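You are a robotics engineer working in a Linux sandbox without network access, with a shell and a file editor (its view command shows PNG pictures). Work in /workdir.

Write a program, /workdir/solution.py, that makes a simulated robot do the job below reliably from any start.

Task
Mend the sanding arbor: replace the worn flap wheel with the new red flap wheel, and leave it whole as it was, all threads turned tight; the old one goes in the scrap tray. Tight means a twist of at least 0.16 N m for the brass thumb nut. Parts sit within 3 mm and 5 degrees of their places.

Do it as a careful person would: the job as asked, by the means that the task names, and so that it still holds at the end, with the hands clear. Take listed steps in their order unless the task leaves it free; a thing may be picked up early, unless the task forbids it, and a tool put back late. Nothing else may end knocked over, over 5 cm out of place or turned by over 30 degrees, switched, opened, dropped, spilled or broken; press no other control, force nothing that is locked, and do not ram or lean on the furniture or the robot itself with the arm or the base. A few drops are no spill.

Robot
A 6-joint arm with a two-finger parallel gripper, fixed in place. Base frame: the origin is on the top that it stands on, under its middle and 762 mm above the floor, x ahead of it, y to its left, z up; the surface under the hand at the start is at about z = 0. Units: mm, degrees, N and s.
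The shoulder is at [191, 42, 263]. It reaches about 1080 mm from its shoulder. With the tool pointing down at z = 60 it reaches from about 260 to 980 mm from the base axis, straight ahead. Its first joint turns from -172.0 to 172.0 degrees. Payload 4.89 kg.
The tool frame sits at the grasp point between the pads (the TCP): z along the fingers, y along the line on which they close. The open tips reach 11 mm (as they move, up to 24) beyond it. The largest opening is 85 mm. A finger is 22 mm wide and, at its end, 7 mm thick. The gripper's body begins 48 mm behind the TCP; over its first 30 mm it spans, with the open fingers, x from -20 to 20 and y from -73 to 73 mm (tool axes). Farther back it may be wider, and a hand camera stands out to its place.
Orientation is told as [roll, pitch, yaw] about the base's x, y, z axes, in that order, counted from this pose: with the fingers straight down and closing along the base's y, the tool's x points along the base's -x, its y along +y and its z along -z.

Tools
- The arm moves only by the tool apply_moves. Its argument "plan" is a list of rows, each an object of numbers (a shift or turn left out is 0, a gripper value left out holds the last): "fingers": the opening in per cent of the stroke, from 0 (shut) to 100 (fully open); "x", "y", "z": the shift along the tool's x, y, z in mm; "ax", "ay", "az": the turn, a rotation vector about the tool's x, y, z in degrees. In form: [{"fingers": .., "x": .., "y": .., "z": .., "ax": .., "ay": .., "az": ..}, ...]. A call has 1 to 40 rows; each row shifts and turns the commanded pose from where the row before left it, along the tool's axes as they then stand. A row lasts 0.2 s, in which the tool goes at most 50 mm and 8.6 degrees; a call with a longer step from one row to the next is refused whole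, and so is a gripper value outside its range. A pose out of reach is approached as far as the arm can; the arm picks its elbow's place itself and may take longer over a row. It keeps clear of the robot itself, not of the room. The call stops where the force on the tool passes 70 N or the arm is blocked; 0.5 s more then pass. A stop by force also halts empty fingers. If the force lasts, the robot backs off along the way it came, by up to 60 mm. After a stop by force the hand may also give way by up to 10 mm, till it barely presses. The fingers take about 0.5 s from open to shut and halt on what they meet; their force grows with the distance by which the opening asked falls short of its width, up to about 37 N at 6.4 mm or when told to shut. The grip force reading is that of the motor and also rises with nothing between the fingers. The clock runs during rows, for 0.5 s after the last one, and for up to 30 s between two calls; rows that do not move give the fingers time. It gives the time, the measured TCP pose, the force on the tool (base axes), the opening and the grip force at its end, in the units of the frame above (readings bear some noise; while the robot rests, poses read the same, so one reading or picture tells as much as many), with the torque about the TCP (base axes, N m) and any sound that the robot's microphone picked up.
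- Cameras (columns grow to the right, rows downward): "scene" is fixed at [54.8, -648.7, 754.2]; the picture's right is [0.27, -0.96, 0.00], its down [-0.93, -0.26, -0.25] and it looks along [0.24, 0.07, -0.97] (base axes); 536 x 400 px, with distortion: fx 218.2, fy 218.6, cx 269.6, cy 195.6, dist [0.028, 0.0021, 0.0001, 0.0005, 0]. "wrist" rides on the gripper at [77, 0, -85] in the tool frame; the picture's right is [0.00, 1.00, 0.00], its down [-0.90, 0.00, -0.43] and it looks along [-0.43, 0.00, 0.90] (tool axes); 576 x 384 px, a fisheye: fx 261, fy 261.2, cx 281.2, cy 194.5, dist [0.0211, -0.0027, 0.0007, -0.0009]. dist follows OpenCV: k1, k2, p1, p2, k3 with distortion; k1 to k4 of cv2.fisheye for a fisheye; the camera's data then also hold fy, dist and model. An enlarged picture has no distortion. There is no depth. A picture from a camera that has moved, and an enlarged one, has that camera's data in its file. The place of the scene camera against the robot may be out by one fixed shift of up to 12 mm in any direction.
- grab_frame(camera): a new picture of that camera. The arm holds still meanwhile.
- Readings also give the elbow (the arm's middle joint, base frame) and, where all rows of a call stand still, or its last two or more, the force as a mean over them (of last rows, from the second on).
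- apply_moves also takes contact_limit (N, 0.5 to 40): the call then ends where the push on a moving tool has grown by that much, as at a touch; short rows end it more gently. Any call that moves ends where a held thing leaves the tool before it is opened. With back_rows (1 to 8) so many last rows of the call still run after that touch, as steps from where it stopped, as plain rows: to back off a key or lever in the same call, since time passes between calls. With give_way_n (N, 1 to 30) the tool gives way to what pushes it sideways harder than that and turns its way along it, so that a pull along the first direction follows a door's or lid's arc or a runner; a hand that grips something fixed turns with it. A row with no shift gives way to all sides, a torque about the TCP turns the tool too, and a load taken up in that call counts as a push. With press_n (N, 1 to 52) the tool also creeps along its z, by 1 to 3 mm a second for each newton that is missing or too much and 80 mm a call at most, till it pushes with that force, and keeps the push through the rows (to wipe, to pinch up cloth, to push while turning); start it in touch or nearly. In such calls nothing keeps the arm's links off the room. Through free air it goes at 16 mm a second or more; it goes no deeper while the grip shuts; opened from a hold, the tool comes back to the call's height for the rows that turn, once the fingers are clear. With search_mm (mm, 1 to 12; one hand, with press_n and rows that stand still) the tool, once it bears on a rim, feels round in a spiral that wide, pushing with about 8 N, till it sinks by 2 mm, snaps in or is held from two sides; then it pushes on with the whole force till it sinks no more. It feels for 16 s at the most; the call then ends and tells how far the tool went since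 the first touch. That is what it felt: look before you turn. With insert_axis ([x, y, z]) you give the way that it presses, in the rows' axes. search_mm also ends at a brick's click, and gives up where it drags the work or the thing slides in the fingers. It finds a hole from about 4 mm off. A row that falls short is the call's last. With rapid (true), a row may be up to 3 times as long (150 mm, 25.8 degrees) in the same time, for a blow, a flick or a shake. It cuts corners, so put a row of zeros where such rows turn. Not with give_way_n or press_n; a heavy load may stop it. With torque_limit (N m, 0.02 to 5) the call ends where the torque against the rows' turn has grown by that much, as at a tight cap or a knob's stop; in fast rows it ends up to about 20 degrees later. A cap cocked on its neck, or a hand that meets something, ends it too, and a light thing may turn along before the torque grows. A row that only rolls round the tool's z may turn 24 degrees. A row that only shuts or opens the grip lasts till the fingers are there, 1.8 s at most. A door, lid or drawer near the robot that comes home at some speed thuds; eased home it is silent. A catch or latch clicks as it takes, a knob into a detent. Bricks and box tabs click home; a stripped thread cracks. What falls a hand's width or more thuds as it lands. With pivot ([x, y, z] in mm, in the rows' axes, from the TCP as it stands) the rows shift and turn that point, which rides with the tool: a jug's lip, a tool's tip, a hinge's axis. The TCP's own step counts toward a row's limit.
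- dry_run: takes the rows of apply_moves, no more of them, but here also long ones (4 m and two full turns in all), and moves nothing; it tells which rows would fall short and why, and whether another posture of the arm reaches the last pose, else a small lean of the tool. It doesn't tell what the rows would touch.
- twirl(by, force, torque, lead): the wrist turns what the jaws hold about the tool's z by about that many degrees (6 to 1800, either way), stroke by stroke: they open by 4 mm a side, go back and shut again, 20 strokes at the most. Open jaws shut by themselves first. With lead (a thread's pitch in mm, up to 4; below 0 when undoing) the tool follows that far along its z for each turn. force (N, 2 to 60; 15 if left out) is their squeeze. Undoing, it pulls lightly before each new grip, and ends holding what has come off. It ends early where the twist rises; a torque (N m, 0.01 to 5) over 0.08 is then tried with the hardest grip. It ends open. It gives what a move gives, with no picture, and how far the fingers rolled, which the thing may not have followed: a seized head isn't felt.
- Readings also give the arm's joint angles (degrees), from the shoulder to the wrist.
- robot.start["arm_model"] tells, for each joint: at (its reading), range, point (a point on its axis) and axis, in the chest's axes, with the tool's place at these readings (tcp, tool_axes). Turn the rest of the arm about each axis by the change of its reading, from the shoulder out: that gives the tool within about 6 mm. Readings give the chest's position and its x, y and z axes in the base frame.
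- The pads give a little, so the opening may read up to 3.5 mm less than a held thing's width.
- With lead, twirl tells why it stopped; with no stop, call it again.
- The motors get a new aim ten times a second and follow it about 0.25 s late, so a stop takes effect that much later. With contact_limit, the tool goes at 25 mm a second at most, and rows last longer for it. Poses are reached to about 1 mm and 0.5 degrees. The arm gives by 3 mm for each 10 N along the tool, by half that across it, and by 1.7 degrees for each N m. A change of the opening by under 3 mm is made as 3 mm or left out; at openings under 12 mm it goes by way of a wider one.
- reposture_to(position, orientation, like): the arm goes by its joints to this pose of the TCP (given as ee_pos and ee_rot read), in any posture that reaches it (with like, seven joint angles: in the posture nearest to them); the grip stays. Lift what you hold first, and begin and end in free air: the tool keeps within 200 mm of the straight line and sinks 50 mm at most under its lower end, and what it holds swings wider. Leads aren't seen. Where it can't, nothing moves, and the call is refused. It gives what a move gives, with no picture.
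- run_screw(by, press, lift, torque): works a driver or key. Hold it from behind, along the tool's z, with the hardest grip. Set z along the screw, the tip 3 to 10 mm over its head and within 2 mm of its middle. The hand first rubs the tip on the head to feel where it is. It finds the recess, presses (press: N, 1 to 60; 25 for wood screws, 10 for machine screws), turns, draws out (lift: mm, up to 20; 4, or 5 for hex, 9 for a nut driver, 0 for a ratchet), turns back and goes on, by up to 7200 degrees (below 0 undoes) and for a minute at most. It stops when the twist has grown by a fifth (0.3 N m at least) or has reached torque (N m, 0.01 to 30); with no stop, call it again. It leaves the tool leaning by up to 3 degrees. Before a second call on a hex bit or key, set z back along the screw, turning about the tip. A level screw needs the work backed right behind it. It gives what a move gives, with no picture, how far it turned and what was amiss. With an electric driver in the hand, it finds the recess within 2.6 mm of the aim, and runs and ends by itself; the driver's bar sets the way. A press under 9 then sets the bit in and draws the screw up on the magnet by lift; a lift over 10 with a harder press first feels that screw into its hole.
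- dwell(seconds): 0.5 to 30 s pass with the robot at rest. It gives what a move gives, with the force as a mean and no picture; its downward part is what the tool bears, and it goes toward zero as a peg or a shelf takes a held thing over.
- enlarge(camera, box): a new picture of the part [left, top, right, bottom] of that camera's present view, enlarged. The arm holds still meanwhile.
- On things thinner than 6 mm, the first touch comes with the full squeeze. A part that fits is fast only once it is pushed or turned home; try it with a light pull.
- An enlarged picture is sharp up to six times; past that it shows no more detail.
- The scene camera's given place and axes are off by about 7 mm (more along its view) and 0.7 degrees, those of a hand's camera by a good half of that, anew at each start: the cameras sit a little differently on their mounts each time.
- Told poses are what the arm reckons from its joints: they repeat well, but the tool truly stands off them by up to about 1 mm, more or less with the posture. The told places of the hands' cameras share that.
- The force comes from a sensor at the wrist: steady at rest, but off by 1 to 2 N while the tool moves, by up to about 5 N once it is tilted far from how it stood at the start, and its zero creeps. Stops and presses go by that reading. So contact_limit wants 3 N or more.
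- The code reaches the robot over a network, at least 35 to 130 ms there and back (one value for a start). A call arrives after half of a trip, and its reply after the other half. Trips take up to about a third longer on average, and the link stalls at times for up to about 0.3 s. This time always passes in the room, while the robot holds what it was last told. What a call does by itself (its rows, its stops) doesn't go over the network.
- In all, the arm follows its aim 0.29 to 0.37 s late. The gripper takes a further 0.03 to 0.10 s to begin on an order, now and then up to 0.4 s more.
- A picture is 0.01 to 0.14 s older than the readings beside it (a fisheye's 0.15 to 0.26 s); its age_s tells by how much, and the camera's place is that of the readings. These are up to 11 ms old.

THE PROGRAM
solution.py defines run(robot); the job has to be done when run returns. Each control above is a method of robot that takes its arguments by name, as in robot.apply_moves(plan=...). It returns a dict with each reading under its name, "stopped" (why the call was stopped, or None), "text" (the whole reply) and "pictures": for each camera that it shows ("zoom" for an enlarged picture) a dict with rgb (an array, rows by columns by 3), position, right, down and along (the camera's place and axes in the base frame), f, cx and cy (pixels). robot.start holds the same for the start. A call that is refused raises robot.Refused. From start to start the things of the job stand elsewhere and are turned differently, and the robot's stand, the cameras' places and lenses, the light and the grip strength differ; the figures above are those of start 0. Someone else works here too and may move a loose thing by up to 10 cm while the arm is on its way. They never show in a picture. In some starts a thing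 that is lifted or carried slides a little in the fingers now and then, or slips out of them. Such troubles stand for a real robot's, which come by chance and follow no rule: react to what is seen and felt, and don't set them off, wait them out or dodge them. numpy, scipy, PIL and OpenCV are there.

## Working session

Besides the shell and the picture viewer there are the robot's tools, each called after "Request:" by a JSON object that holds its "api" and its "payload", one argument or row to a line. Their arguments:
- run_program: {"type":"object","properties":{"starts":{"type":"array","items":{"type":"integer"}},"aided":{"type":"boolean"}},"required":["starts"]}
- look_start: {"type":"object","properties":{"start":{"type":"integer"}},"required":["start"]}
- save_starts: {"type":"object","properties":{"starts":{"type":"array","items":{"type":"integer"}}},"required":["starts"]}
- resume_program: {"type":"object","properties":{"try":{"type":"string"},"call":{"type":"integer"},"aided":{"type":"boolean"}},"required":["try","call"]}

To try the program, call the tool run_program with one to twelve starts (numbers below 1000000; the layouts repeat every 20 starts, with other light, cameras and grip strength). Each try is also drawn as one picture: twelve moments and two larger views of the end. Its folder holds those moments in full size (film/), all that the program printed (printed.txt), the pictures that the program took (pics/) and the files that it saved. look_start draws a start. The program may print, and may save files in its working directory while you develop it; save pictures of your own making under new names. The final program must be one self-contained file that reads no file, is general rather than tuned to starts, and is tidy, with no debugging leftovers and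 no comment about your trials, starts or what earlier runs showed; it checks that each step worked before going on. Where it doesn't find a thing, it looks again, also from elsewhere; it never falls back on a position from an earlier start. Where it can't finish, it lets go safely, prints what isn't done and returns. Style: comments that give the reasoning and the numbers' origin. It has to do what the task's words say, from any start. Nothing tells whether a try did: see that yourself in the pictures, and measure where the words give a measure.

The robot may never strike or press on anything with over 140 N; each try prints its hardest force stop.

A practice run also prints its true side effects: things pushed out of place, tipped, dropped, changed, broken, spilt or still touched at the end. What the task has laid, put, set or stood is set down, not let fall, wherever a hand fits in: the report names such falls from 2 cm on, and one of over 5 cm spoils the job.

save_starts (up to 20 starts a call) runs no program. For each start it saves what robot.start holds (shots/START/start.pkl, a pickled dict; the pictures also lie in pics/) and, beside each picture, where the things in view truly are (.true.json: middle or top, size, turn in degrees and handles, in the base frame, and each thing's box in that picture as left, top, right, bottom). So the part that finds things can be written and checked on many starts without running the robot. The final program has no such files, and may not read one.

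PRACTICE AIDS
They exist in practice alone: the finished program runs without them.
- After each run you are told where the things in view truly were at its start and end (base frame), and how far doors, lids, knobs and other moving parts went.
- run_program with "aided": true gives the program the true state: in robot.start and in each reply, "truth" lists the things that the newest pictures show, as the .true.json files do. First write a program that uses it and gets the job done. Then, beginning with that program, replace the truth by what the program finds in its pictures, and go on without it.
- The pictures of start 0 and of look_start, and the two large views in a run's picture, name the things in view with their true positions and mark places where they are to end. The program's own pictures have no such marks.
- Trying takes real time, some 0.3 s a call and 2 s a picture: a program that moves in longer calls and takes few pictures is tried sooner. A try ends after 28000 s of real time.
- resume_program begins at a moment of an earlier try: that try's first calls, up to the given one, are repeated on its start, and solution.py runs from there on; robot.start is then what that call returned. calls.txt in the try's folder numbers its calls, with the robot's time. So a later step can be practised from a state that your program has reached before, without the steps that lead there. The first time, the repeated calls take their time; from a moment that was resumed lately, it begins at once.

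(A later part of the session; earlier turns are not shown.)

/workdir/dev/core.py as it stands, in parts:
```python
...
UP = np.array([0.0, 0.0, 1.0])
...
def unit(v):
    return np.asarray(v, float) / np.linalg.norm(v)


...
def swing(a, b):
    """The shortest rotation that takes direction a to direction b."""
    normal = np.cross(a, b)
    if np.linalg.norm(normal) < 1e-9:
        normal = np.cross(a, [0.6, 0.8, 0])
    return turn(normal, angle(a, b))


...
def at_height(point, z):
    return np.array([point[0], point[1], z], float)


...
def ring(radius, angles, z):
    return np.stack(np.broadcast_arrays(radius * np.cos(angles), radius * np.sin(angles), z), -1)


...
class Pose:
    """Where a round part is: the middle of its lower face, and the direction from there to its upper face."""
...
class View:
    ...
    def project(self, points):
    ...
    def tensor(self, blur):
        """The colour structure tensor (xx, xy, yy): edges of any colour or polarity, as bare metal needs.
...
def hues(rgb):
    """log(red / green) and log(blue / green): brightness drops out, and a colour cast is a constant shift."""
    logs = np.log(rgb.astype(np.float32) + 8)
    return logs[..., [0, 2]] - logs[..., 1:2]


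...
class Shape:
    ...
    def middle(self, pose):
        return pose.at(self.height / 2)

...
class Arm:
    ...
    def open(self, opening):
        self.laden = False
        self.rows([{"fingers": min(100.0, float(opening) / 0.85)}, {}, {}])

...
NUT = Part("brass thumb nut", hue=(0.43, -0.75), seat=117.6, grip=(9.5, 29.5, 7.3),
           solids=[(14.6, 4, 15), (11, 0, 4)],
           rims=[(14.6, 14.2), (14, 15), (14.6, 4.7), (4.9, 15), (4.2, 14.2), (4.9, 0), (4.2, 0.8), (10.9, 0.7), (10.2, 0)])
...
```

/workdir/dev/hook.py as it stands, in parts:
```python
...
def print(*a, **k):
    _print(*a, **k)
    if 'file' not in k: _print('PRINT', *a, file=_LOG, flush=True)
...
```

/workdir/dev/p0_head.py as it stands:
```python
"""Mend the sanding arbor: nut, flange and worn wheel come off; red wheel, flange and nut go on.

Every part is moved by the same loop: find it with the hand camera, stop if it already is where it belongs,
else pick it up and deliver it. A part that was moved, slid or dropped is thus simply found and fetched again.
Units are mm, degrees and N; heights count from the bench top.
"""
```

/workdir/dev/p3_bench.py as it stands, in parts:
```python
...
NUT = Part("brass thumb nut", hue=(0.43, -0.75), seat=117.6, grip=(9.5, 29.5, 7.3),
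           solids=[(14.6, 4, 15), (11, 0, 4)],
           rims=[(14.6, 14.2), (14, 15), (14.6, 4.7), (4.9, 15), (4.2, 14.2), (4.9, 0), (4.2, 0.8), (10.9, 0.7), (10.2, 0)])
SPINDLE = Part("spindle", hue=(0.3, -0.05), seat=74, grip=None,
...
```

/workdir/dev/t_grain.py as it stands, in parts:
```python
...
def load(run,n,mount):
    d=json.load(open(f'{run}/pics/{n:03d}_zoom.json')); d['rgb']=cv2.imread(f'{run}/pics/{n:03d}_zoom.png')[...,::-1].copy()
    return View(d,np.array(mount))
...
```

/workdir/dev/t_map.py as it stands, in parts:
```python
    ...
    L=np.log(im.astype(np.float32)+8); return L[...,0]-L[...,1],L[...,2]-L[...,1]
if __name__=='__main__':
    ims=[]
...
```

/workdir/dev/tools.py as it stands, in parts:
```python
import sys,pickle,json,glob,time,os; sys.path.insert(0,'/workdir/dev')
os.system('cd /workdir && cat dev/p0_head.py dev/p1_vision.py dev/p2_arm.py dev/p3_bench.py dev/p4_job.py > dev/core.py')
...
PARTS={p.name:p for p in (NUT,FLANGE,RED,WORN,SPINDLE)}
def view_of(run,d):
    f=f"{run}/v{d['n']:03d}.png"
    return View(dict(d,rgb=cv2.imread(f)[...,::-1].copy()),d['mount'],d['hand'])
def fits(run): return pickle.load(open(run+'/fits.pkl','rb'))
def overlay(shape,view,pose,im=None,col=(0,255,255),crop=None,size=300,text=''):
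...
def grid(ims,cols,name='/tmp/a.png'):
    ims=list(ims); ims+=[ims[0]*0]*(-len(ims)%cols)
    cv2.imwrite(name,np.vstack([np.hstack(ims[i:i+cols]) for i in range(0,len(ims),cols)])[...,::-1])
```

Request:
{"api": "run_program", "payload": {
  "starts": [5,6,7,9,12,18,2,4],
  "aided": true
}}

```text
start 5: the program ran to its end; ended at 619 s after 290 calls; force stops 0; side effects: none; picture: runs/015_start5/film.png
truly, at the start (base frame, mm): red flap wheel middle [93.0, -657.0, 25.0], turned -164.0 degrees; clamping flange middle [195.0, -670.0, 111.0], turned -90.0 degrees; brass thumb nut middle [195.0, -670.0, 125.0], turned -90.0 degrees; worn flap wheel middle [195.0, -670.0, 89.0], turned -90.0 degrees; scrap tray top [195.0, -875.0, 16.0], turned -90.0 degrees; blue flap wheel middle [150.0, -480.0, 27.0], turned -90.0 degrees; arbor holder middle [195.0, -670.0, 69.0], turned -90.0 degrees; flap wheel board middle [250.0, -670.0, 15.0], turned -90.0 degrees
truly, at the end (base frame, mm): red flap wheel middle [195.0, -670.0, 89.0], turned -177.0 degrees; clamping flange middle [195.0, -670.0, 111.0], turned -90.0 degrees; brass thumb nut middle [251.0, -581.0, 20.0], turned -92.0 degrees; worn flap wheel middle [199.0, -872.0, 31.0], turned -90.0 degrees; scrap tray top [195.0, -875.0, 16.0], turned -90.0 degrees; flap wheel leaflet middle [490.0, -670.0, 143.0], turned -90.0 degrees; flap wheel board middle [250.0, -670.0, 15.0], turned -90.0 degrees; arbor holder middle [195.0, -669.0, 69.0], turned -90.0 degrees; blue flap wheel middle [150.0, -480.0, 27.0], turned -90.0 degrees; extraction switch middle [475.0, -352.0, 46.0], turned to 0.0 degrees (shut 0.0, open 90.0); scrap tray middle [195.0, -875.0, 30.0], turned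 -90.0 degrees; drill power switch middle [475.0, -268.0, 46.0], turned to 0.0 degrees (shut 0.0, open 90.0); drill bit middle [350.0, -219.0, 65.0], turned -90.0 degrees; drill bit middle [350.0, -167.0, 65.0], turned -90.0 degrees; bit stand middle [350.0, -180.0, 20.0], turned -90.0 degrees
truly, parts that move: extraction switch turns from 0 (shut) to 90 (open) degrees: 0 at the start, 0 to 0 on the way, 0 at the end; drill power switch turns from 0 (shut) to 90 (open) degrees: 0 at the start, 0 to 0 on the way, 0 at the end
brass thumb nut: the part slipped out of the fingers; looking again
brass thumb nut: the part slipped out of the fingers; looking again
red flap wheel: the red flap wheel is no longer where it was; looking again
brass thumb nut: the hand has no way to get there; looking again
brass thumb nut: the hand has no way to get there; looking again
brass thumb nut: the hand has no way to get there; looking again
brass thumb nut: the hand has no way to get there; looking again
brass thumb nut: the hand has no way to get there; looking again
brass thumb nut: the hand has no way to get there; looking again
brass thumb nut: the hand has no way to get there; looking again
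brass thumb nut: the hand has no way to get there; looking again
brass thumb nut: the hand has no way to get there; looking again
brass thumb nut: the hand has no way to get there; looking again
brass thumb nut: the hand has no way to get there; looking again
brass thumb nut: the hand has no way to get there; looking again
brass thumb nut: the hand has no way to get there; looking again
brass thumb nut: the hand has no way to get there; looking again
the brass thumb nut couldn't be put in its place. Not done: put on the nut, tighten the nut

start 6: the program ran to its end; ended at 676 s after 207 calls; force stops 0; side effects: none; picture: runs/015_start6/film.png
truly, at the start (base frame, mm): red flap wheel middle [207.0, -554.0, 27.0], turned -88.0 degrees; clamping flange middle [195.0, -670.0, 111.0], turned -90.0 degrees; brass thumb nut middle [195.0, -670.0, 125.0], turned -90.0 degrees; worn flap wheel middle [195.0, -670.0, 89.0], turned -90.0 degrees; scrap tray top [195.0, -875.0, 16.0], turned -90.0 degrees; arbor holder middle [195.0, -670.0, 69.0], turned -90.0 degrees; blue flap wheel middle [150.0, -480.0, 27.0], turned -90.0 degrees; flap wheel board middle [250.0, -670.0, 15.0], turned -90.0 degrees
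truly, at the end (base frame, mm): red flap wheel middle [196.0, -669.0, 89.0], turned -48.0 degrees; clamping flange middle [196.0, -669.0, 111.0], turned -80.0 degrees; brass thumb nut middle [195.0, -669.0, 125.0], turned -2.0 degrees; worn flap wheel middle [190.0, -874.0, 31.0], turned -90.0 degrees; scrap tray top [195.0, -875.0, 16.0], turned -90.0 degrees; arbor holder middle [195.0, -669.0, 69.0], turned -90.0 degrees; flap wheel board middle [250.0, -670.0, 15.0], turned -90.0 degrees; blue flap wheel middle [150.0, -480.0, 27.0], turned -90.0 degrees; scrap tray middle [195.0, -875.0, 30.0], turned -90.0 degrees; flap wheel leaflet middle [490.0, -670.0, 143.0], turned -90.0 degrees
truly, parts that move: extraction switch turns from 0 (shut) to 90 (open) degrees: 0 at the start, 0 to 0 on the way, 0 at the end; drill power switch turns from 0 (shut) to 90 (open) degrees: 0 at the start, 0 to 0 on the way, 0 at the end
done

start 7: the program ran to its end; ended at 703 s after 220 calls; force stops 0; side effects: none; picture: runs/015_start7/film.png
truly, at the start (base frame, mm): red flap wheel middle [118.0, -619.0, 27.0], turned -179.0 degrees; clamping flange middle [195.0, -720.0, 111.0], turned -90.0 degrees; brass thumb nut middle [195.0, -720.0, 125.0], turned -90.0 degrees; worn flap wheel middle [195.0, -720.0, 89.0], turned -90.0 degrees; scrap tray top [195.0, -925.0, 16.0], turned -90.0 degrees; extraction switch middle [475.0, -402.0, 46.0], turned to 0.0 degrees (shut 0.0, open 90.0); drill bit middle [350.0, -269.0, 65.0], turned -90.0 degrees; drill power switch middle [475.0, -318.0, 46.0], turned to 0.0 degrees (shut 0.0, open 90.0); flap wheel leaflet middle [490.0, -720.0, 143.0], turned -90.0 degrees; blue flap wheel middle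 [150.0, -530.0, 27.0], turned -90.0 degrees; drill bit middle [350.0, -217.0, 65.0], turned -90.0 degrees; drill bit middle [350.0, -191.0, 65.0], turned -90.0 degrees; bit stand middle [350.0, -230.0, 20.0], turned -90.0 degrees; arbor holder middle [195.0, -720.0, 69.0], turned -90.0 degrees; flap wheel board middle [250.0, -720.0, 15.0], turned -90.0 degrees
truly, at the end (base frame, mm): red flap wheel middle [195.0, -719.0, 89.0], turned -121.0 degrees; clamping flange middle [195.0, -719.0, 111.0], turned -69.0 degrees; brass thumb nut middle [195.0, -719.0, 125.0], turned 31.0 degrees; worn flap wheel middle [192.0, -914.0, 31.0], turned -152.0 degrees; scrap tray top [195.0, -925.0, 16.0], turned -90.0 degrees; arbor holder middle [195.0, -719.0, 69.0], turned -94.0 degrees; flap wheel board middle [250.0, -720.0, 15.0], turned -90.0 degrees; blue flap wheel middle [150.0, -530.0, 27.0], turned -90.0 degrees; scrap tray middle [195.0, -925.0, 30.0], turned -90.0 degrees; flap wheel leaflet middle [490.0, -720.0, 143.0], turned -90.0 degrees
truly, parts that move: extraction switch turns from 0 (shut) to 90 (open) degrees: 0 at the start, 0 to 0 on the way, 0 at the end; drill power switch turns from 0 (shut) to 90 (open) degrees: 0 at the start, 0 to 0 on the way, 0 at the end
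clamping flange: the clamping flange is no longer where it was; looking again
done

start 9: the program ran to its end; ended at 665 s after 196 calls; force stops 0; side effects: none; picture: runs/015_start9/film.png
truly, at the start (base frame, mm): red flap wheel middle [320.0, -504.0, 27.0], turned 106.0 degrees; clamping flange middle [245.0, -620.0, 111.0], turned -90.0 degrees; brass thumb nut middle [245.0, -620.0, 125.0], turned -90.0 degrees; worn flap wheel middle [245.0, -620.0, 89.0], turned -90.0 degrees; scrap tray top [245.0, -825.0, 16.0], turned -90.0 degrees; extraction switch middle [525.0, -302.0, 46.0], turned to 0.0 degrees (shut 0.0, open 90.0); drill bit middle [400.0, -169.0, 65.0], turned -90.0 degrees; drill power switch middle [525.0, -218.0, 46.0], turned to 0.0 degrees (shut 0.0, open 90.0); flap wheel leaflet middle [544.0, -595.0, 143.0], turned -90.0 degrees; drill bit middle [400.0, -117.0, 65.0], turned -90.0 degrees; drill bit middle [400.0, -91.0, 65.0], turned -90.0 degrees; blue flap wheel middle [200.0, -430.0, 27.0], turned -90.0 degrees; bit stand middle [400.0, -130.0, 20.0], turned -90.0 degrees; plywood strip middle [609.0, -692.0, 576.0], turned -90.0 degrees
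truly, at the end (base frame, mm): red flap wheel middle [245.0, -618.0, 89.0], turned 98.0 degrees; clamping flange middle [245.0, -619.0, 111.0], turned -117.0 degrees; brass thumb nut middle [245.0, -618.0, 125.0], turned -16.0 degrees; worn flap wheel middle [245.0, -825.0, 31.0], turned -90.0 degrees; scrap tray top [245.0, -825.0, 16.0], turned -90.0 degrees; arbor holder middle [245.0, -618.0, 69.0], turned -95.0 degrees; flap wheel board middle [300.0, -620.0, 15.0], turned -90.0 degrees; blue flap wheel middle [200.0, -430.0, 27.0], turned -90.0 degrees; scrap tray middle [245.0, -825.0, 30.0], turned -90.0 degrees; flap wheel leaflet middle [544.0, -595.0, 143.0], turned -90.0 degrees
truly, parts that move: extraction switch turns from 0 (shut) to 90 (open) degrees: 0 at the start, 0 to 0 on the way, 0 at the end; drill power switch turns from 0 (shut) to 90 (open) degrees: 0 at the start, 0 to 0 on the way, 0 at the end
done

start 12: the program ran to its end; ended at 443 s after 176 calls; force stops 0; side effects: none; picture: runs/015_start12/film.png
truly, at the start (base frame, mm): red flap wheel middle [3.0, -732.0, 27.0], turned 8.0 degrees; clamping flange middle [95.0, -720.0, 111.0], turned -90.0 degrees; brass thumb nut middle [95.0, -720.0, 125.0], turned -90.0 degrees; worn flap wheel middle [95.0, -720.0, 89.0], turned -90.0 degrees; scrap tray top [95.0, -925.0, 16.0], turned -90.0 degrees; blue flap wheel middle [50.0, -530.0, 27.0], turned -90.0 degrees; arbor holder middle [95.0, -720.0, 69.0], turned -90.0 degrees; flap wheel board middle [150.0, -720.0, 15.0], turned -90.0 degrees; drill bit middle [250.0, -269.0, 65.0], turned -90.0 degrees; extraction switch middle [375.0, -402.0, 46.0], turned to 0.0 degrees (shut 0.0, open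 90.0); flap wheel leaflet middle [389.0, -720.0, 143.0], turned -90.0 degrees; drill bit middle [250.0, -217.0, 65.0], turned -90.0 degrees
truly, at the end (base frame, mm): red flap wheel middle [3.0, -732.0, 27.0], turned 8.0 degrees; clamping flange middle [95.0, -720.0, 111.0], turned -90.0 degrees; brass thumb nut middle [95.0, -719.0, 132.0], turned -113.0 degrees; worn flap wheel middle [95.0, -720.0, 89.0], turned -90.0 degrees; scrap tray top [95.0, -925.0, 16.0], turned -90.0 degrees; arbor holder middle [95.0, -719.0, 69.0], turned -90.0 degrees; flap wheel board middle [150.0, -720.0, 15.0], turned -90.0 degrees; scrap tray middle [95.0, -925.0, 30.0], turned -90.0 degrees; flap wheel leaflet middle [389.0, -720.0, 143.0], turned -90.0 degrees; blue flap wheel middle [50.0, -530.0, 27.0], turned -90.0 degrees
truly, parts that move: extraction switch turns from 0 (shut) to 90 (open) degrees: 0 at the start, 0 to 0 on the way, 0 at the end; drill power switch turns from 0 (shut) to 90 (open) degrees: 0 at the start, 0 to 0 on the way, 0 at the end
brass thumb nut: the part slipped out of the fingers; looking again
brass thumb nut: the hand can't get there; looking again
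brass thumb nut: the hand can't get there; looking again
brass thumb nut: the hand can't get there; looking again
brass thumb nut: the hand can't get there; looking again
brass thumb nut: the hand can't get there; looking again
brass thumb nut: the hand can't get there; looking again
brass thumb nut: the hand can't get there; looking again
brass thumb nut: the hand can't get there; looking again
brass thumb nut: the hand can't get there; looking again
brass thumb nut: the hand can't get there; looking again
brass thumb nut: the hand can't get there; looking again
brass thumb nut: the hand can't get there; looking again
brass thumb nut: the hand can't get there; looking again
the brass thumb nut couldn't be put in its place. Not done: take off the nut, take off the flange, put the worn wheel in the tray, put on the red wheel, put on the flange, put on the nut, tighten the nut

start 18: the program ran to its end; ended at 684 s after 200 calls; force stops 0; side effects: none; picture: runs/015_start18/film.png
truly, at the start (base frame, mm): red flap wheel middle [84.0, 552.0, 27.0], turned -122.0 degrees; clamping flange middle [265.0, 612.0, 111.0], turned 45.0 degrees; brass thumb nut middle [265.0, 612.0, 125.0], turned 45.0 degrees; worn flap wheel middle [265.0, 612.0, 89.0], turned 45.0 degrees; scrap tray top [410.0, 757.0, 16.0], turned 45.0 degrees; blue flap wheel middle [163.0, 445.0, 27.0], turned 45.0 degrees; arbor holder middle [265.0, 612.0, 69.0], turned 45.0 degrees; flap wheel board middle [226.0, 650.0, 15.0], turned 45.0 degrees
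truly, at the end (base frame, mm): red flap wheel middle [264.0, 611.0, 89.0], turned -123.0 degrees; clamping flange middle [265.0, 611.0, 111.0], turned 33.0 degrees; brass thumb nut middle [265.0, 611.0, 125.0], turned 131.0 degrees; worn flap wheel middle [410.0, 754.0, 31.0], turned 45.0 degrees; scrap tray top [410.0, 757.0, 16.0], turned 45.0 degrees; arbor holder middle [265.0, 611.0, 69.0], turned 44.0 degrees; flap wheel board middle [226.0, 650.0, 15.0], turned 45.0 degrees; blue flap wheel middle [163.0, 445.0, 27.0], turned 45.0 degrees; scrap tray middle [410.0, 757.0, 30.0], turned 45.0 degrees; flap wheel leaflet middle [57.0, 820.0, 143.0], turned 45.0 degrees
truly, parts that move: extraction switch turns from 0 (shut) to 90 (open) degrees: 0 at the start, 0 to 0 on the way, 0 at the end; drill power switch turns from 0 (shut) to 90 (open) degrees: 0 at the start, 0 to 0 on the way, 0 at the end
done

start 2: the program ran to its end; ended at 664 s after 204 calls; force stops 0; side effects: none; picture: runs/015_start2/film.png
truly, at the start (base frame, mm): red flap wheel middle [356.0, -620.0, 27.0], turned 122.0 degrees; clamping flange middle [245.0, -720.0, 111.0], turned -90.0 degrees; brass thumb nut middle [245.0, -720.0, 125.0], turned -90.0 degrees; worn flap wheel middle [245.0, -720.0, 89.0], turned -90.0 degrees; scrap tray top [245.0, -925.0, 16.0], turned -90.0 degrees; drill bit middle [400.0, -269.0, 65.0], turned -90.0 degrees; drill bit middle [400.0, -217.0, 65.0], turned -90.0 degrees; drill bit middle [400.0, -191.0, 65.0], turned -90.0 degrees; drill power switch middle [525.0, -318.0, 46.0], turned to 0.0 degrees (shut 0.0, open 90.0); bit stand middle [400.0, -230.0, 20.0], turned -90.0 degrees; extraction switch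 middle [525.0, -402.0, 46.0], turned to 0.0 degrees (shut 0.0, open 90.0); blue flap wheel middle [200.0, -530.0, 27.0], turned -90.0 degrees; flap wheel leaflet middle [545.0, -676.0, 143.0], turned -89.0 degrees
truly, at the end (base frame, mm): red flap wheel middle [245.0, -719.0, 89.0], turned 117.0 degrees; clamping flange middle [244.0, -719.0, 111.0], turned -94.0 degrees; brass thumb nut middle [244.0, -719.0, 125.0], turned -17.0 degrees; worn flap wheel middle [244.0, -912.0, 31.0], turned -174.0 degrees; scrap tray top [245.0, -925.0, 16.0], turned -90.0 degrees; arbor holder middle [244.0, -719.0, 69.0], turned -96.0 degrees; flap wheel board middle [300.0, -720.0, 15.0], turned -90.0 degrees; blue flap wheel middle [200.0, -530.0, 27.0], turned -90.0 degrees; scrap tray middle [245.0, -925.0, 30.0], turned -90.0 degrees; flap wheel leaflet middle [545.0, -676.0, 143.0], turned -89.0 degrees
truly, parts that move: drill power switch turns from 0 (shut) to 90 (open) degrees: 0 at the start, 0 to 0 on the way, 0 at the end; extraction switch turns from 0 (shut) to 90 (open) degrees: 0 at the start, 0 to 0 on the way, 0 at the end
done

start 4: the program ran to its end; ended at 667 s after 204 calls; force stops 0; side effects: none; picture: runs/015_start4/film.png
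truly, at the start (base frame, mm): red flap wheel middle [316.0, -450.0, 27.0], turned 103.0 degrees; clamping flange middle [195.0, -670.0, 111.0], turned -90.0 degrees; brass thumb nut middle [195.0, -670.0, 125.0], turned -90.0 degrees; worn flap wheel middle [195.0, -670.0, 89.0], turned -90.0 degrees; scrap tray top [195.0, -875.0, 16.0], turned -90.0 degrees; blue flap wheel middle [150.0, -480.0, 27.0], turned -90.0 degrees; arbor holder middle [195.0, -670.0, 69.0], turned -90.0 degrees; flap wheel board middle [250.0, -670.0, 15.0], turned -90.0 degrees; drill bit middle [350.0, -219.0, 65.0], turned -90.0 degrees
truly, at the end (base frame, mm): red flap wheel middle [195.0, -670.0, 89.0], turned 99.0 degrees; clamping flange middle [196.0, -670.0, 111.0], turned -93.0 degrees; brass thumb nut middle [196.0, -670.0, 125.0], turned -47.0 degrees; worn flap wheel middle [194.0, -872.0, 31.0], turned -90.0 degrees; scrap tray top [195.0, -875.0, 16.0], turned -90.0 degrees; arbor holder middle [196.0, -670.0, 69.0], turned -93.0 degrees; flap wheel board middle [250.0, -670.0, 15.0], turned -90.0 degrees; blue flap wheel middle [150.0, -480.0, 27.0], turned -90.0 degrees; scrap tray middle [195.0, -875.0, 30.0], turned -90.0 degrees; flap wheel leaflet middle [490.0, -670.0, 143.0], turned -90.0 degrees
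truly, parts that move: extraction switch turns from 0 (shut) to 90 (open) degrees: 0 at the start, 0 to 0 on the way, 0 at the end; drill power switch turns from 0 (shut) to 90 (open) degrees: 0 at the start, 0 to 0 on the way, 0 at the end
done
```

```bash
cd /workdir && c(){ cut -c1-190; }; echo "== 5"; grep -B3 -A4 "slipped" runs/015_start5/log.txt | c;  grep -B8 -A12 "no longer" runs/015_start5/log.txt | c; grep -m1 -B5 "no way" runs/015_start5/log.txt | c; echo "== 7"; grep -B7 -A9 "no longer" runs/015_start7/log.txt | c; echo "== 12"; grep -B9 -A7 "slipped" runs/015_start12/log.txt | c
```

```text
== 5
35 245.4 apply sticks<pick [194.8 -669.6 169.0] [0.1 0.1 -24.1] F [-0.1 0.6 -1.5] Mz 0.0 w 30.0 contact_limit=10    
36 247.1 apply set_down<park [194.9 -669.3 175.1] [-0.3 -0.2 -24.6] F [-0.1 0.1 -1.1] Mz 0.0 w 30.0     
37 248.7 apply set_down<park [193.6 -558.7 175.2] [-0.1 -0.1 -60.1] F [-0.7 0.8 0.1] Mz -0.01 w 0.0    stopped in row 7: the held thing left the tool 
PRINT brass thumb nut: the part slipped out of the fingers; looking again
38 250.6 apply open<recover [193.6 -558.7 175.1] [-0.1 -0.1 -60.1] F [-0.7 0.1 -0.5] Mz 0.0 w 40.0     
39 253.2 apply inspect<locate [232.4 -444.9 190.4] [0.0 0.1 0.1] F [-0.3 0.4 -0.3] Mz 0.0 w 85.2     
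41 255.6 apply inspect<locate [232.0 -673.7 189.9] [0.0 0.1 0.1] F [0.2 0.0 -0.2] Mz 0.02 w 85.2     
    FIT inspect<locate brass thumb nut [40, 42] mid [207.7 -578.9 35.2] axis [0.0 0.0] t0.0 score 0.03 TRUE [234 -579 27] y-53 t90 1.5s
--
58 282.7 apply pick<bring [245.1 -573.0 54.5] [0.0 35.8 40.1] F [0.2 -1.1 -1.6] Mz -0.09 w 29.2     
    FIT measure_in_hand<pick brass thumb nut [59] mid [236.3 -580.4 40.6] axis [45.4 34.9] t88.8 score 0.53 TRUE [235 -582 41] y-51 t89 0.2s
60 284.6 apply set_down<park [244.8 -572.0 175.8] [-0.5 36.0 39.4] F [0.1 -0.5 -0.6] Mz -0.11 w 0.0    stopped in row 5: the held thing left the tool 
PRINT brass thumb nut: the part slipped out of the fingers; looking again
61 286.3 apply open<recover [244.8 -572.1 175.9] [-0.5 36.0 39.3] F [0.2 -1.4 -1.0] Mz -0.1 w 40.0     
62 289.4 apply inspect<locate [268.5 -469.5 189.7] [0.0 0.1 0.1] F [0.2 -0.1 -0.1] Mz 0.01 w 85.2     
64 291.7 apply inspect<locate [179.2 -685.6 189.9] [0.0 0.1 0.1] F [0.0 -0.2 -0.1] Mz 0.01 w 85.2     
    FIT inspect<locate brass thumb nut [63, 65] mid [251.3 -580.9 15.1] axis [-0.0 0.0] t0.0 score 0.58 TRUE [251 -581 20] y-92 t180 1.6s
114 371.9 apply survey<surveys [204.9 -668.6 329.4] [0.0 0.0 0.0] F [-0.4 0.9 -0.5] Mz -0.01 w 84.8     
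116 374.2 apply inspect<locate [128.0 -774.6 190.4] [0.0 0.0 0.0] F [-0.3 -0.1 -0.6] Mz 0.01 w 84.8     
118 376.6 apply inspect<locate [128.1 -540.7 189.8] [0.0 0.0 0.0] F [-0.5 0.7 -0.5] Mz 0.0 w 84.8     
    FIT inspect<locate red flap wheel [117, 119] mid [92.1 -656.5 24.8] axis [-21.9 -0.0] t22.5 score 0.64 TRUE [92 -657 25] y-165 t23 1.9s
120 380.3 apply plan_grip<pick [152.2 -656.8 190.0] [0.0 0.0 0.0] F [-0.3 -0.1 0.0] Mz 0.0 w 84.8     
122 382.4 apply reach_for<pick [85.4 -656.4 180.4] [-0.2 -24.1 0.2] F [-0.5 0.8 -0.2] Mz -0.03 w 76.0     
123 387.0 apply reach_for<pick [86.6 -656.5 93.1] [0.3 -24.0 0.0] F [-1.1 0.5 0.1] Mz -0.01 w 76.0 contact_limit=8    
    FIT confirm<reach_for red flap wheel [124] mid [86.2 -661.0 24.8] axis [-21.9 -0.0] t22.5 score 0.06 TRUE [36 -575 15] y-168 t0 0.2s
PRINT red flap wheel: the red flap wheel is no longer where it was; looking again
125 388.7 apply open<recover [86.6 -656.5 93.1] [0.3 -24.0 0.0] F [-1.1 0.5 0.0] Mz -0.01 w 84.0     
126 390.2 apply recover<bring [86.7 -656.3 175.3] [0.0 -23.9 0.0] F [-0.9 1.0 0.1] Mz -0.04 w 84.0     
127 391.9 apply inspect<locate [131.7 -544.6 188.9] [-0.2 0.0 -0.1] F [-0.6 0.8 -0.2] Mz 0.01 w 84.0     
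129 394.1 apply inspect<locate [131.2 -768.9 190.0] [0.1 0.0 -0.1] F [-0.2 -0.1 -0.3] Mz 0.0 w 84.0     
    FIT inspect<locate red flap wheel [128, 130] mid [91.3 -663.0 -27.7] axis [56.6 5.1] t82.6 score 0.21 TRUE [36 -575 15] y-168 t0 2.2s
131 398.4 apply survey<surveys [204.6 -668.9 330.1] [0.1 0.0 -0.1] F [-0.3 0.7 -0.1] Mz 0.0 w 84.0     
133 400.7 apply inspect<locate [77.2 -696.4 190.3] [0.1 0.0 -0.1] F [-0.6 0.3 -0.4] Mz 0.02 w 84.0     
135 403.0 apply inspect<locate [76.3 -463.4 189.0] [-0.2 -0.1 0.4] F [-0.4 1.1 -0.3] Mz 0.0 w 84.0     
    FIT inspect<locate red flap wheel [134, 136] mid [36.5 -574.6 14.9] axis [0.0 0.0] t0.0 score 0.66 TRUE [36 -575 15] y-168 t0 1.7s
137 406.6 apply plan_grip<pick [96.2 -574.2 189.5] [-0.1 -0.1 -0.1] F [-0.3 0.2 -0.4] Mz 0.02 w 84.0     
139 408.3 apply reach_for<pick [36.7 -574.2 181.0] [-0.1 -0.1 -0.1] F [-0.5 0.5 -0.2] Mz 0.01 w 76.0     
140 413.6 apply reach_for<pick [36.1 -574.5 75.2] [0.2 0.6 -0.1] F [-0.3 0.1 -0.2] Mz 0.02 w 76.0 contact_limit=8    
    FIT inspect<locate clamping flange [191, 193] mid [195.0 -669.1 110.5] axis [-0.0 0.0] t0.0 score 0.64 TRUE [195 -670 111] y-90 t0 1.6s
194 493.5 apply inspect<locate [289.0 -697.8 190.0] [0.0 -0.1 -0.3] F [-0.2 -0.3 -0.5] Mz 0.01 w 85.2     
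196 495.8 apply inspect<locate [289.2 -465.3 189.6] [-0.2 0.4 -0.3] F [-0.4 0.5 -0.9] Mz 0.01 w 85.2     
    FIT inspect<locate brass thumb nut [195, 197] mid [251.2 -580.7 14.8] axis [0.0 0.0] t0.0 score 0.58 TRUE [251 -581 20] y-92 t180 1.4s
198 499.0 apply plan_grip<pick [311.7 -579.7 189.6] [0.1 -0.1 0.3] F [-0.3 0.1 -0.9] Mz 0.01 w 85.2     
PRINT brass thumb nut: the hand has no way to get there; looking again
== 7
125 403.8 apply inspect<locate [331.5 -752.9 190.1] [0.1 0.1 0.4] F [0.7 -0.3 -0.8] Mz -0.01 w 85.3     
127 406.2 apply inspect<locate [328.3 -521.9 189.0] [0.1 0.1 0.4] F [0.3 -0.1 -0.8] Mz -0.01 w 85.3     
    FIT inspect<locate clamping flange [126, 128] mid [291.8 -637.6 17.7] axis [-0.0 0.0] t0.0 score 0.66 TRUE [291 -638 19] y-92 t0 1.8s
129 409.8 apply plan_grip<pick [332.9 -637.3 190.3] [-0.3 0.0 0.9] F [0.6 -0.7 -0.3] Mz 0.0 w 85.3     
131 411.4 apply reach_for<pick [292.0 -637.5 180.6] [0.2 0.2 0.3] F [0.2 -0.6 -0.6] Mz 0.01 w 40.0     
132 417.1 apply reach_for<pick [292.4 -637.8 69.6] [-0.3 0.0 0.8] F [-0.0 -0.4 -0.2] Mz 0.01 w 40.0 contact_limit=8    
    FIT confirm<reach_for clamping flange [133] mid [310.0 -652.6 18.5] axis [0.0 0.0] t0.0 score 0.02 TRUE [289 -699 19] y-92 t0 0.2s
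PRINT clamping flange: the clamping flange is no longer where it was; looking again
134 418.9 apply open<recover [292.3 -637.8 69.6] [-0.3 0.0 0.8] F [-0.1 -0.4 -0.1] Mz 0.02 w 47.9     
135 420.7 apply recover<bring [291.9 -638.1 175.1] [0.2 -0.2 0.5] F [0.4 0.3 -0.3] Mz -0.01 w 47.9     
136 422.5 apply inspect<locate [330.4 -752.7 189.7] [0.0 -0.1 0.4] F [0.6 -0.6 -0.5] Mz 0.0 w 85.3     
138 424.9 apply inspect<locate [329.5 -522.6 190.0] [-0.1 -0.1 0.4] F [0.1 0.1 -1.1] Mz 0.0 w 85.3     
    FIT inspect<locate clamping flange [137, 139] mid [288.0 -664.0 17.3] axis [-0.0 -0.0] t0.0 score 0.04 TRUE [289 -699 19] y-92 t0 1.4s
140 429.0 apply survey<surveys [196.1 -725.4 330.5] [0.0 0.2 0.5] F [0.3 -0.3 -0.4] Mz 0.0 w 85.3     
142 431.4 apply inspect<locate [327.8 -813.9 189.6] [0.0 0.2 0.6] F [0.4 -0.9 -0.6] Mz 0.01 w 85.3     
144 433.9 apply inspect<locate [324.2 -586.1 190.4] [0.2 -0.3 0.5] F [0.2 0.2 -1.2] Mz 0.01 w 85.3     
    FIT inspect<locate clamping flange [143, 145] mid [289.9 -699.1 17.3] axis [0.0 -0.0] t0.0 score 0.54 TRUE [289 -699 19] y-92 t0 1.7s
== 12
24 34.8 apply reach_for<pick [94.7 -719.9 143.5] [-0.2 -0.2 0.1] F [0.1 0.2 0.3] Mz 0.0 w 47.9 contact_limit=6    
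    FIT confirm<reach_for brass thumb nut [25] mid [95.1 -720.4 125.1] axis [0.1 -0.0] t0.1 score 0.76 TRUE [95 -720 125] y-90 t0 0.2s
26 108.0 twirl twirl<unscrew [94.9 -719.6 146.2] [-0.6 0.2 -0.6] F [-0.2 0.0 0.1] Mz 0.02 w 44.9 by=-720.0 force=45 lead=-1.25 -720.0   
27 171.9 twirl twirl<unscrew [95.0 -720.0 148.8] [-0.1 -0.4 -0.9] F [0.3 -0.2 -0.1] Mz -0.01 w 44.9 by=-720.0 force=45 lead=-1.25 -720.0   
28 237.8 twirl twirl<unscrew [93.8 -719.5 151.1] [0.3 -0.5 -26.1] F [0.4 -0.2 0.4] Mz 0.03 w 44.9 by=-695.2592367418597 force=45 lead=-1.25 -695.0   
29 239.2 apply unscrew<pick [94.9 -719.7 150.8] [0.2 -0.1 -26.1] F [0.2 0.1 0.4] Mz 0.01 w 44.9     
30 240.7 apply shut<unscrew [94.9 -719.7 150.9] [0.2 -0.1 -26.1] F [0.3 0.1 0.5] Mz 0.01 w 29.9     
31 242.8 apply sticks<unscrew [94.8 -720.5 158.0] [0.2 -0.1 -26.1] F [-0.3 -0.1 -0.7] Mz -0.02 w 29.9 contact_limit=10    
32 244.5 apply sticks<pick [94.6 -720.4 167.9] [-0.4 0.3 -26.1] F [0.1 -0.4 -0.4] Mz -0.01 w 0.0 contact_limit=10   stopped in row 5: the held thing left the tool 
PRINT brass thumb nut: the part slipped out of the fingers; looking again
33 246.0 apply open<recover [94.6 -720.4 167.8] [-0.4 0.3 -26.1] F [0.1 -0.3 -0.2] Mz -0.01 w 40.1     
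34 247.4 apply recover<bring [94.8 -720.6 175.0] [0.0 0.0 -26.2] F [0.4 0.3 -0.1] Mz 0.01 w 40.1     
35 249.3 apply inspect<locate [66.6 -803.4 189.9] [0.0 0.2 0.1] F [-0.1 -0.2 0.3] Mz 0.01 w 85.3     
37 251.3 apply inspect<locate [66.6 -637.1 190.3] [0.2 0.0 0.1] F [0.1 0.4 0.2] Mz 0.01 w 85.3     
    FIT inspect<locate brass thumb nut [36, 38] mid [100.8 -719.9 97.7] axis [0.0 -0.0] t0.0 score 0.24 TRUE [95 -719 132] y-113 t0 1.4s
39 254.8 apply survey<surveys [102.2 -718.3 330.7] [-0.1 -0.2 0.1] F [0.4 -0.0 0.5] Mz 0.01 w 85.3     
41 257.2 apply inspect<locate [169.1 -627.2 189.7] [-0.1 -0.2 0.1] F [0.2 -0.1 -0.0] Mz 0.03 w 85.3     
```

```bash
cd /workdir && sed -n '/^39 /,/^62 /p' runs/015_start5/log.txt | grep FIT | cut -c1-190; python - <<'E'
import sys; sys.path.insert(0,'dev')
from tools import *
ims=[]
run='runs/015_start5'
for f in fits(run):
    ns=[v['n'] for v in f['views']]
    if f['part']==NUT.name and 42<ns[0]<66 or ns[0]==195:
        for d in f['views']:
            v=view_of(run,d); p=Pose(*f['fit']); 
            if p.score>0.3: ims.append(overlay(NUT,v,p,col=(0,255,255),crop=26,size=260,text=f"{d['n']} {p.score:.2f}"))
run='runs/015_start12'
for f in fits(run):
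    if f['views'][0]['n']==36:
        for d in f['views']: ims.append(cv2.resize(view_of(run,d).rgb,(260,260)))
grid(ims,4)
E
```

```text
    FIT inspect<locate brass thumb nut [40, 42] mid [207.7 -578.9 35.2] axis [0.0 0.0] t0.0 score 0.03 TRUE [234 -579 27] y-53 t90 1.5s
    FIT inspect<locate brass thumb nut [46, 48] mid [234.3 -578.7 26.6] axis [46.1 34.0] t90.0 score 0.37 TRUE [234 -579 27] y-53 t90 1.7s
    FIT confirm<reach_for brass thumb nut [53] mid [236.1 -580.2 26.6] axis [46.1 34.0] t90.0 score 0.50 TRUE [234 -579 27] y-53 t90 0.2s
    FIT confirm<reach_for brass thumb nut [56] mid [234.5 -578.1 26.6] axis [46.1 34.0] t90.0 score 0.57 TRUE [234 -579 27] y-53 t90 0.2s
    FIT measure_in_hand<pick brass thumb nut [59] mid [236.3 -580.4 40.6] axis [45.4 34.9] t88.8 score 0.53 TRUE [235 -582 41] y-51 t89 0.2s
```

View /tmp/a.png

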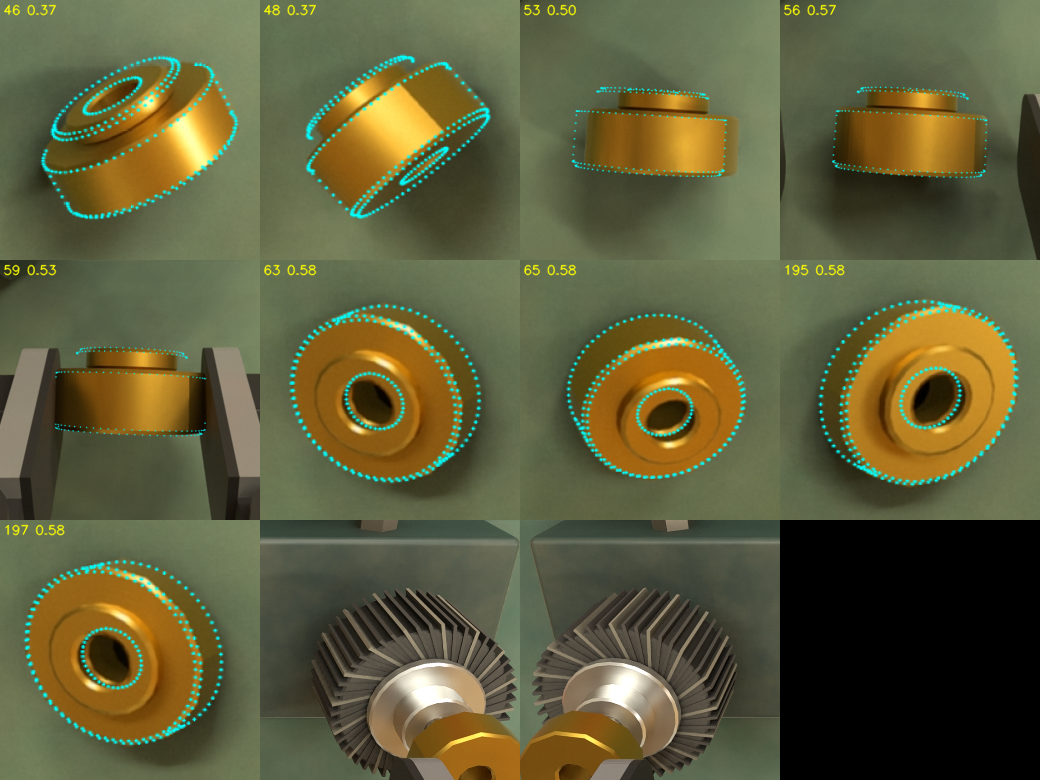

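```bash
cd /workdir && cat > dev/t_prof2.py <<'E'
import sys; sys.path.insert(0,'/workdir/dev')
from tools import *
def profile(items,R,H,name='/tmp/a.png'):
    rs=np.arange(3,R,.1); zs=np.arange(-1.5,H+1.5,.1); a=np.linspace(0,2*np.pi,90,endpoint=False); acc=np.zeros((len(zs),len(rs)))
    for v,pose in items:
        fr=swing(UP,pose.axis); T=v.tensor(0.8)
        P=ring(rs[None,:,None],a[None,None,:],zs[:,None,None]); t=ring(1,a+np.pi/2,0)
        px=v.project(pose.foot+P@fr.T); al=v.project(pose.foot+(P+.1*t)@fr.T)-px; al/=np.linalg.norm(al,axis=-1)[...,None]
        xx,xy,yy=(map_coordinates(k,[px[...,1],px[...,0]],order=1) for k in T); nx,ny=al[...,1],-al[...,0]
        ac=nx*nx*xx+2*nx*ny*xy+ny*ny*yy
        acc+=(np.maximum(2*ac-xx-yy,0)**.3).mean(-1)
    im=cv2.applyColorMap((255*acc/acc.max()).astype(np.uint8)[::-1],cv2.COLORMAP_TURBO); im=cv2.resize(im,None,fx=4,fy=4)
    for r in range(4,int(R)+1,2): cv2.putText(im,str(r),(int((r-3)*40)-5,im.shape[0]-3),0,.4,(255,255,255)); cv2.line(im,(int((r-3)*40)+2,0),(int((r-3)*40)+2,im.shape[0]-14),(90,90,90))
    for z in range(0,int(H)+1,2): y=im.shape[0]-int((z+1.5)*40)-2; cv2.putText(im,str(z),(0,y),0,.4,(255,255,255)); cv2.line(im,(14,y),(im.shape[1],y),(90,90,90))
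    cv2.imwrite(name,im)
if __name__=='__main__':
    run='runs/015_start5'; items=[]
    for f in fits(run):
        if f['views'][0]['n'] in(63,195):
            items+=[(view_of(run,d),Pose(at_height(f['fit'][0],27),-UP)) for d in f['views']]
        if f['views'][0]['n']==46: items+=[(view_of(run,d),Pose(*f['fit'])) for d in f['views']]
    profile(items,16.5,15)
E
python dev/t_prof2.py
```

```text
(no output)
```

View /tmp/a.png

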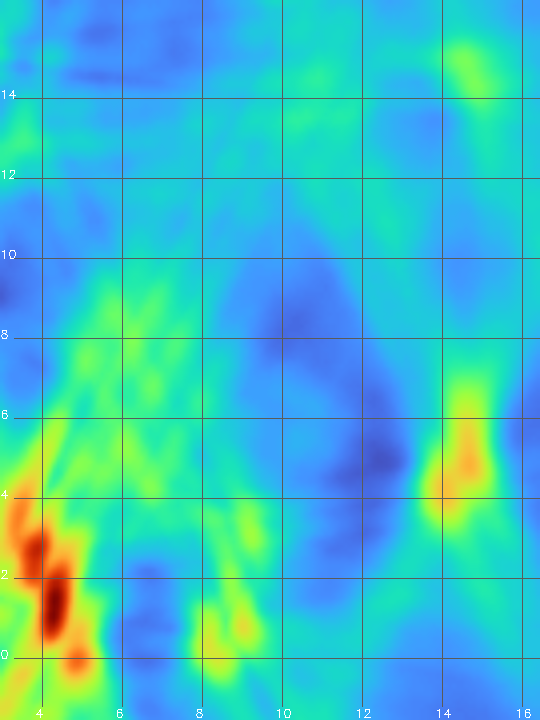

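```bash
cd /workdir && sed -i 's/solids=\[(14.6, 4, 15), (11, 0, 4)\]/solids=[(14.6, 4, 15), (9, 0, 4)]/; s/(4.9, 0), (4.2, 0.8), (10.9, 0.7), (10.2, 0)\])/(4.9, 0), (4.2, 0.8), (8.3, 0), (9, 0.8),\n                 (9.1, 3.3), (13.9, 4)])/' dev/p3_bench.py && grep -n -A4 "^NUT" dev/p3_bench.py && cat > /tmp/t.py <<'E'
import sys; sys.path.insert(0,'dev')
from tools import *
for run in sorted(glob.glob('runs/015_*')):
    last=None; out=[]
    for f in fits(run):
        d=f['views'][0]; t=[t for t in d['truth'] if t['name']=='arbor holder']
        if t:
            k=(*t[0]['centre'][:2],t[0]['yaw'])
            if k!=last: out.append(f"{d['n']}:{f['who'][:12]}:{f['part'][:3]} {k[0]:.0f},{k[1]:.0f},{k[2]:.0f}")
            last=k
    print(run[-7:],' | '.join(out))
H={}
for run in sorted(glob.glob('runs/01[345]_*')):
    first=[json.load(open(f)) for f in sorted(glob.glob(run+'/pics/*wrist.json'))[1:2]][0]; im=cv2.imread(sorted(glob.glob(run+'/pics/*wrist.png'))[1])[...,::-1]
    h=hues(im[60:200,150:420]).reshape(-1,2); mat=np.median(h[(h.sum(1)<-.24)&(h[:,0]<.08)],0)
    for f in fits(run):
        if f['who'].startswith('inspect') and f['fit'][2]>.36:
            part=PARTS[f['part']]; pose=Pose(*f['fit'])
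            for d in f['views']:
                v=view_of(run,d); tw=unit(v.eye-part.middle(pose))
                P=part.middle(pose)+ring(.62*part.radius,np.arange(0,6.2,.2),part.height/2)@swing(UP,tw).T
                H.setdefault(part.name,[]).append(np.r_[np.median(hues(cv2.remap(v.rgb,v.project(P)[None].astype(np.float32),None,1)[0]),0)-mat,f['fit'][2]])
for k,h in H.items(): h=np.array(h); print(k,len(h),np.percentile(h,[0,10,50,90,100],axis=0).T)
E
python /tmp/t.py
```

```text
27:NUT = Part("brass thumb nut", hue=(0.43, -0.75), seat=117.6, grip=(9.5, 29.5, 7.3),
28-           solids=[(14.6, 4, 15), (9, 0, 4)],
29-           rims=[(14.6, 14.2), (14, 15), (14.6, 4.7), (4.9, 15), (4.2, 14.2), (4.9, 0), (4.2, 0.8), (8.3, 0), (9, 0.8),
30-                 (9.1, 3.3), (13.9, 4)])
31-SPINDLE = Part("spindle", hue=(0.3, -0.05), seat=74, grip=None,
start12 5:find_arbor<r:bra 95,-720,-90 | 36:inspect<loca:bra 95,-719,-90
start18 6:find_arbor<r:bra 265,612,45 | 43:inspect<loca:bra 265,611,45 | 187:inspect<loca:bra 265,611,44
_start2 6:find_arbor<r:bra 245,-720,-90 | 42:inspect<loca:bra 245,-719,-90 | 189:inspect<loca:bra 244,-719,-96
_start4 5:find_arbor<r:bra 195,-670,-90 | 191:inspect<loca:bra 196,-670,-93
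_start5 6:find_arbor<r:bra 195,-670,-90 | 40:inspect<loca:bra 195,-669,-90
_start6 5:find_arbor<r:bra 195,-670,-90 | 41:inspect<loca:bra 195,-669,-90
_start7 5:find_arbor<r:bra 195,-720,-90 | 41:inspect<loca:bra 195,-719,-91 | 204:inspect<loca:bra 195,-719,-94
_start9 5:find_arbor<r:bra 245,-620,-90 | 90:inspect<loca:wor 245,-619,-90 | 122:inspect<loca:red 245,-620,-90 | 183:inspect<loca:bra 245,-619,-95
brass thumb nut 132 [[ 0.3   0.41  0.46  0.48  0.51]
 [-1.09 -1.   -0.9  -0.82 -0.69]
 [ 0.37  0.51  0.58  0.64  0.65]]
clamping flange 114 [[ 0.15  0.2   0.23  0.26  0.27]
 [-0.05 -0.    0.03  0.08  0.13]
 [ 0.44  0.51  0.6   0.66  0.7 ]]
worn flap wheel 52 [[0.2  0.2  0.21 0.22 0.24]
 [0.03 0.04 0.06 0.07 0.08]
 [0.41 0.45 0.49 0.54 0.57]]
red flap wheel 46 [[ 1.02  1.04  1.07  1.1   1.11]
 [-0.19 -0.17 -0.15 -0.13 -0.12]
 [ 0.39  0.47  0.51  0.64  0.66]]
```

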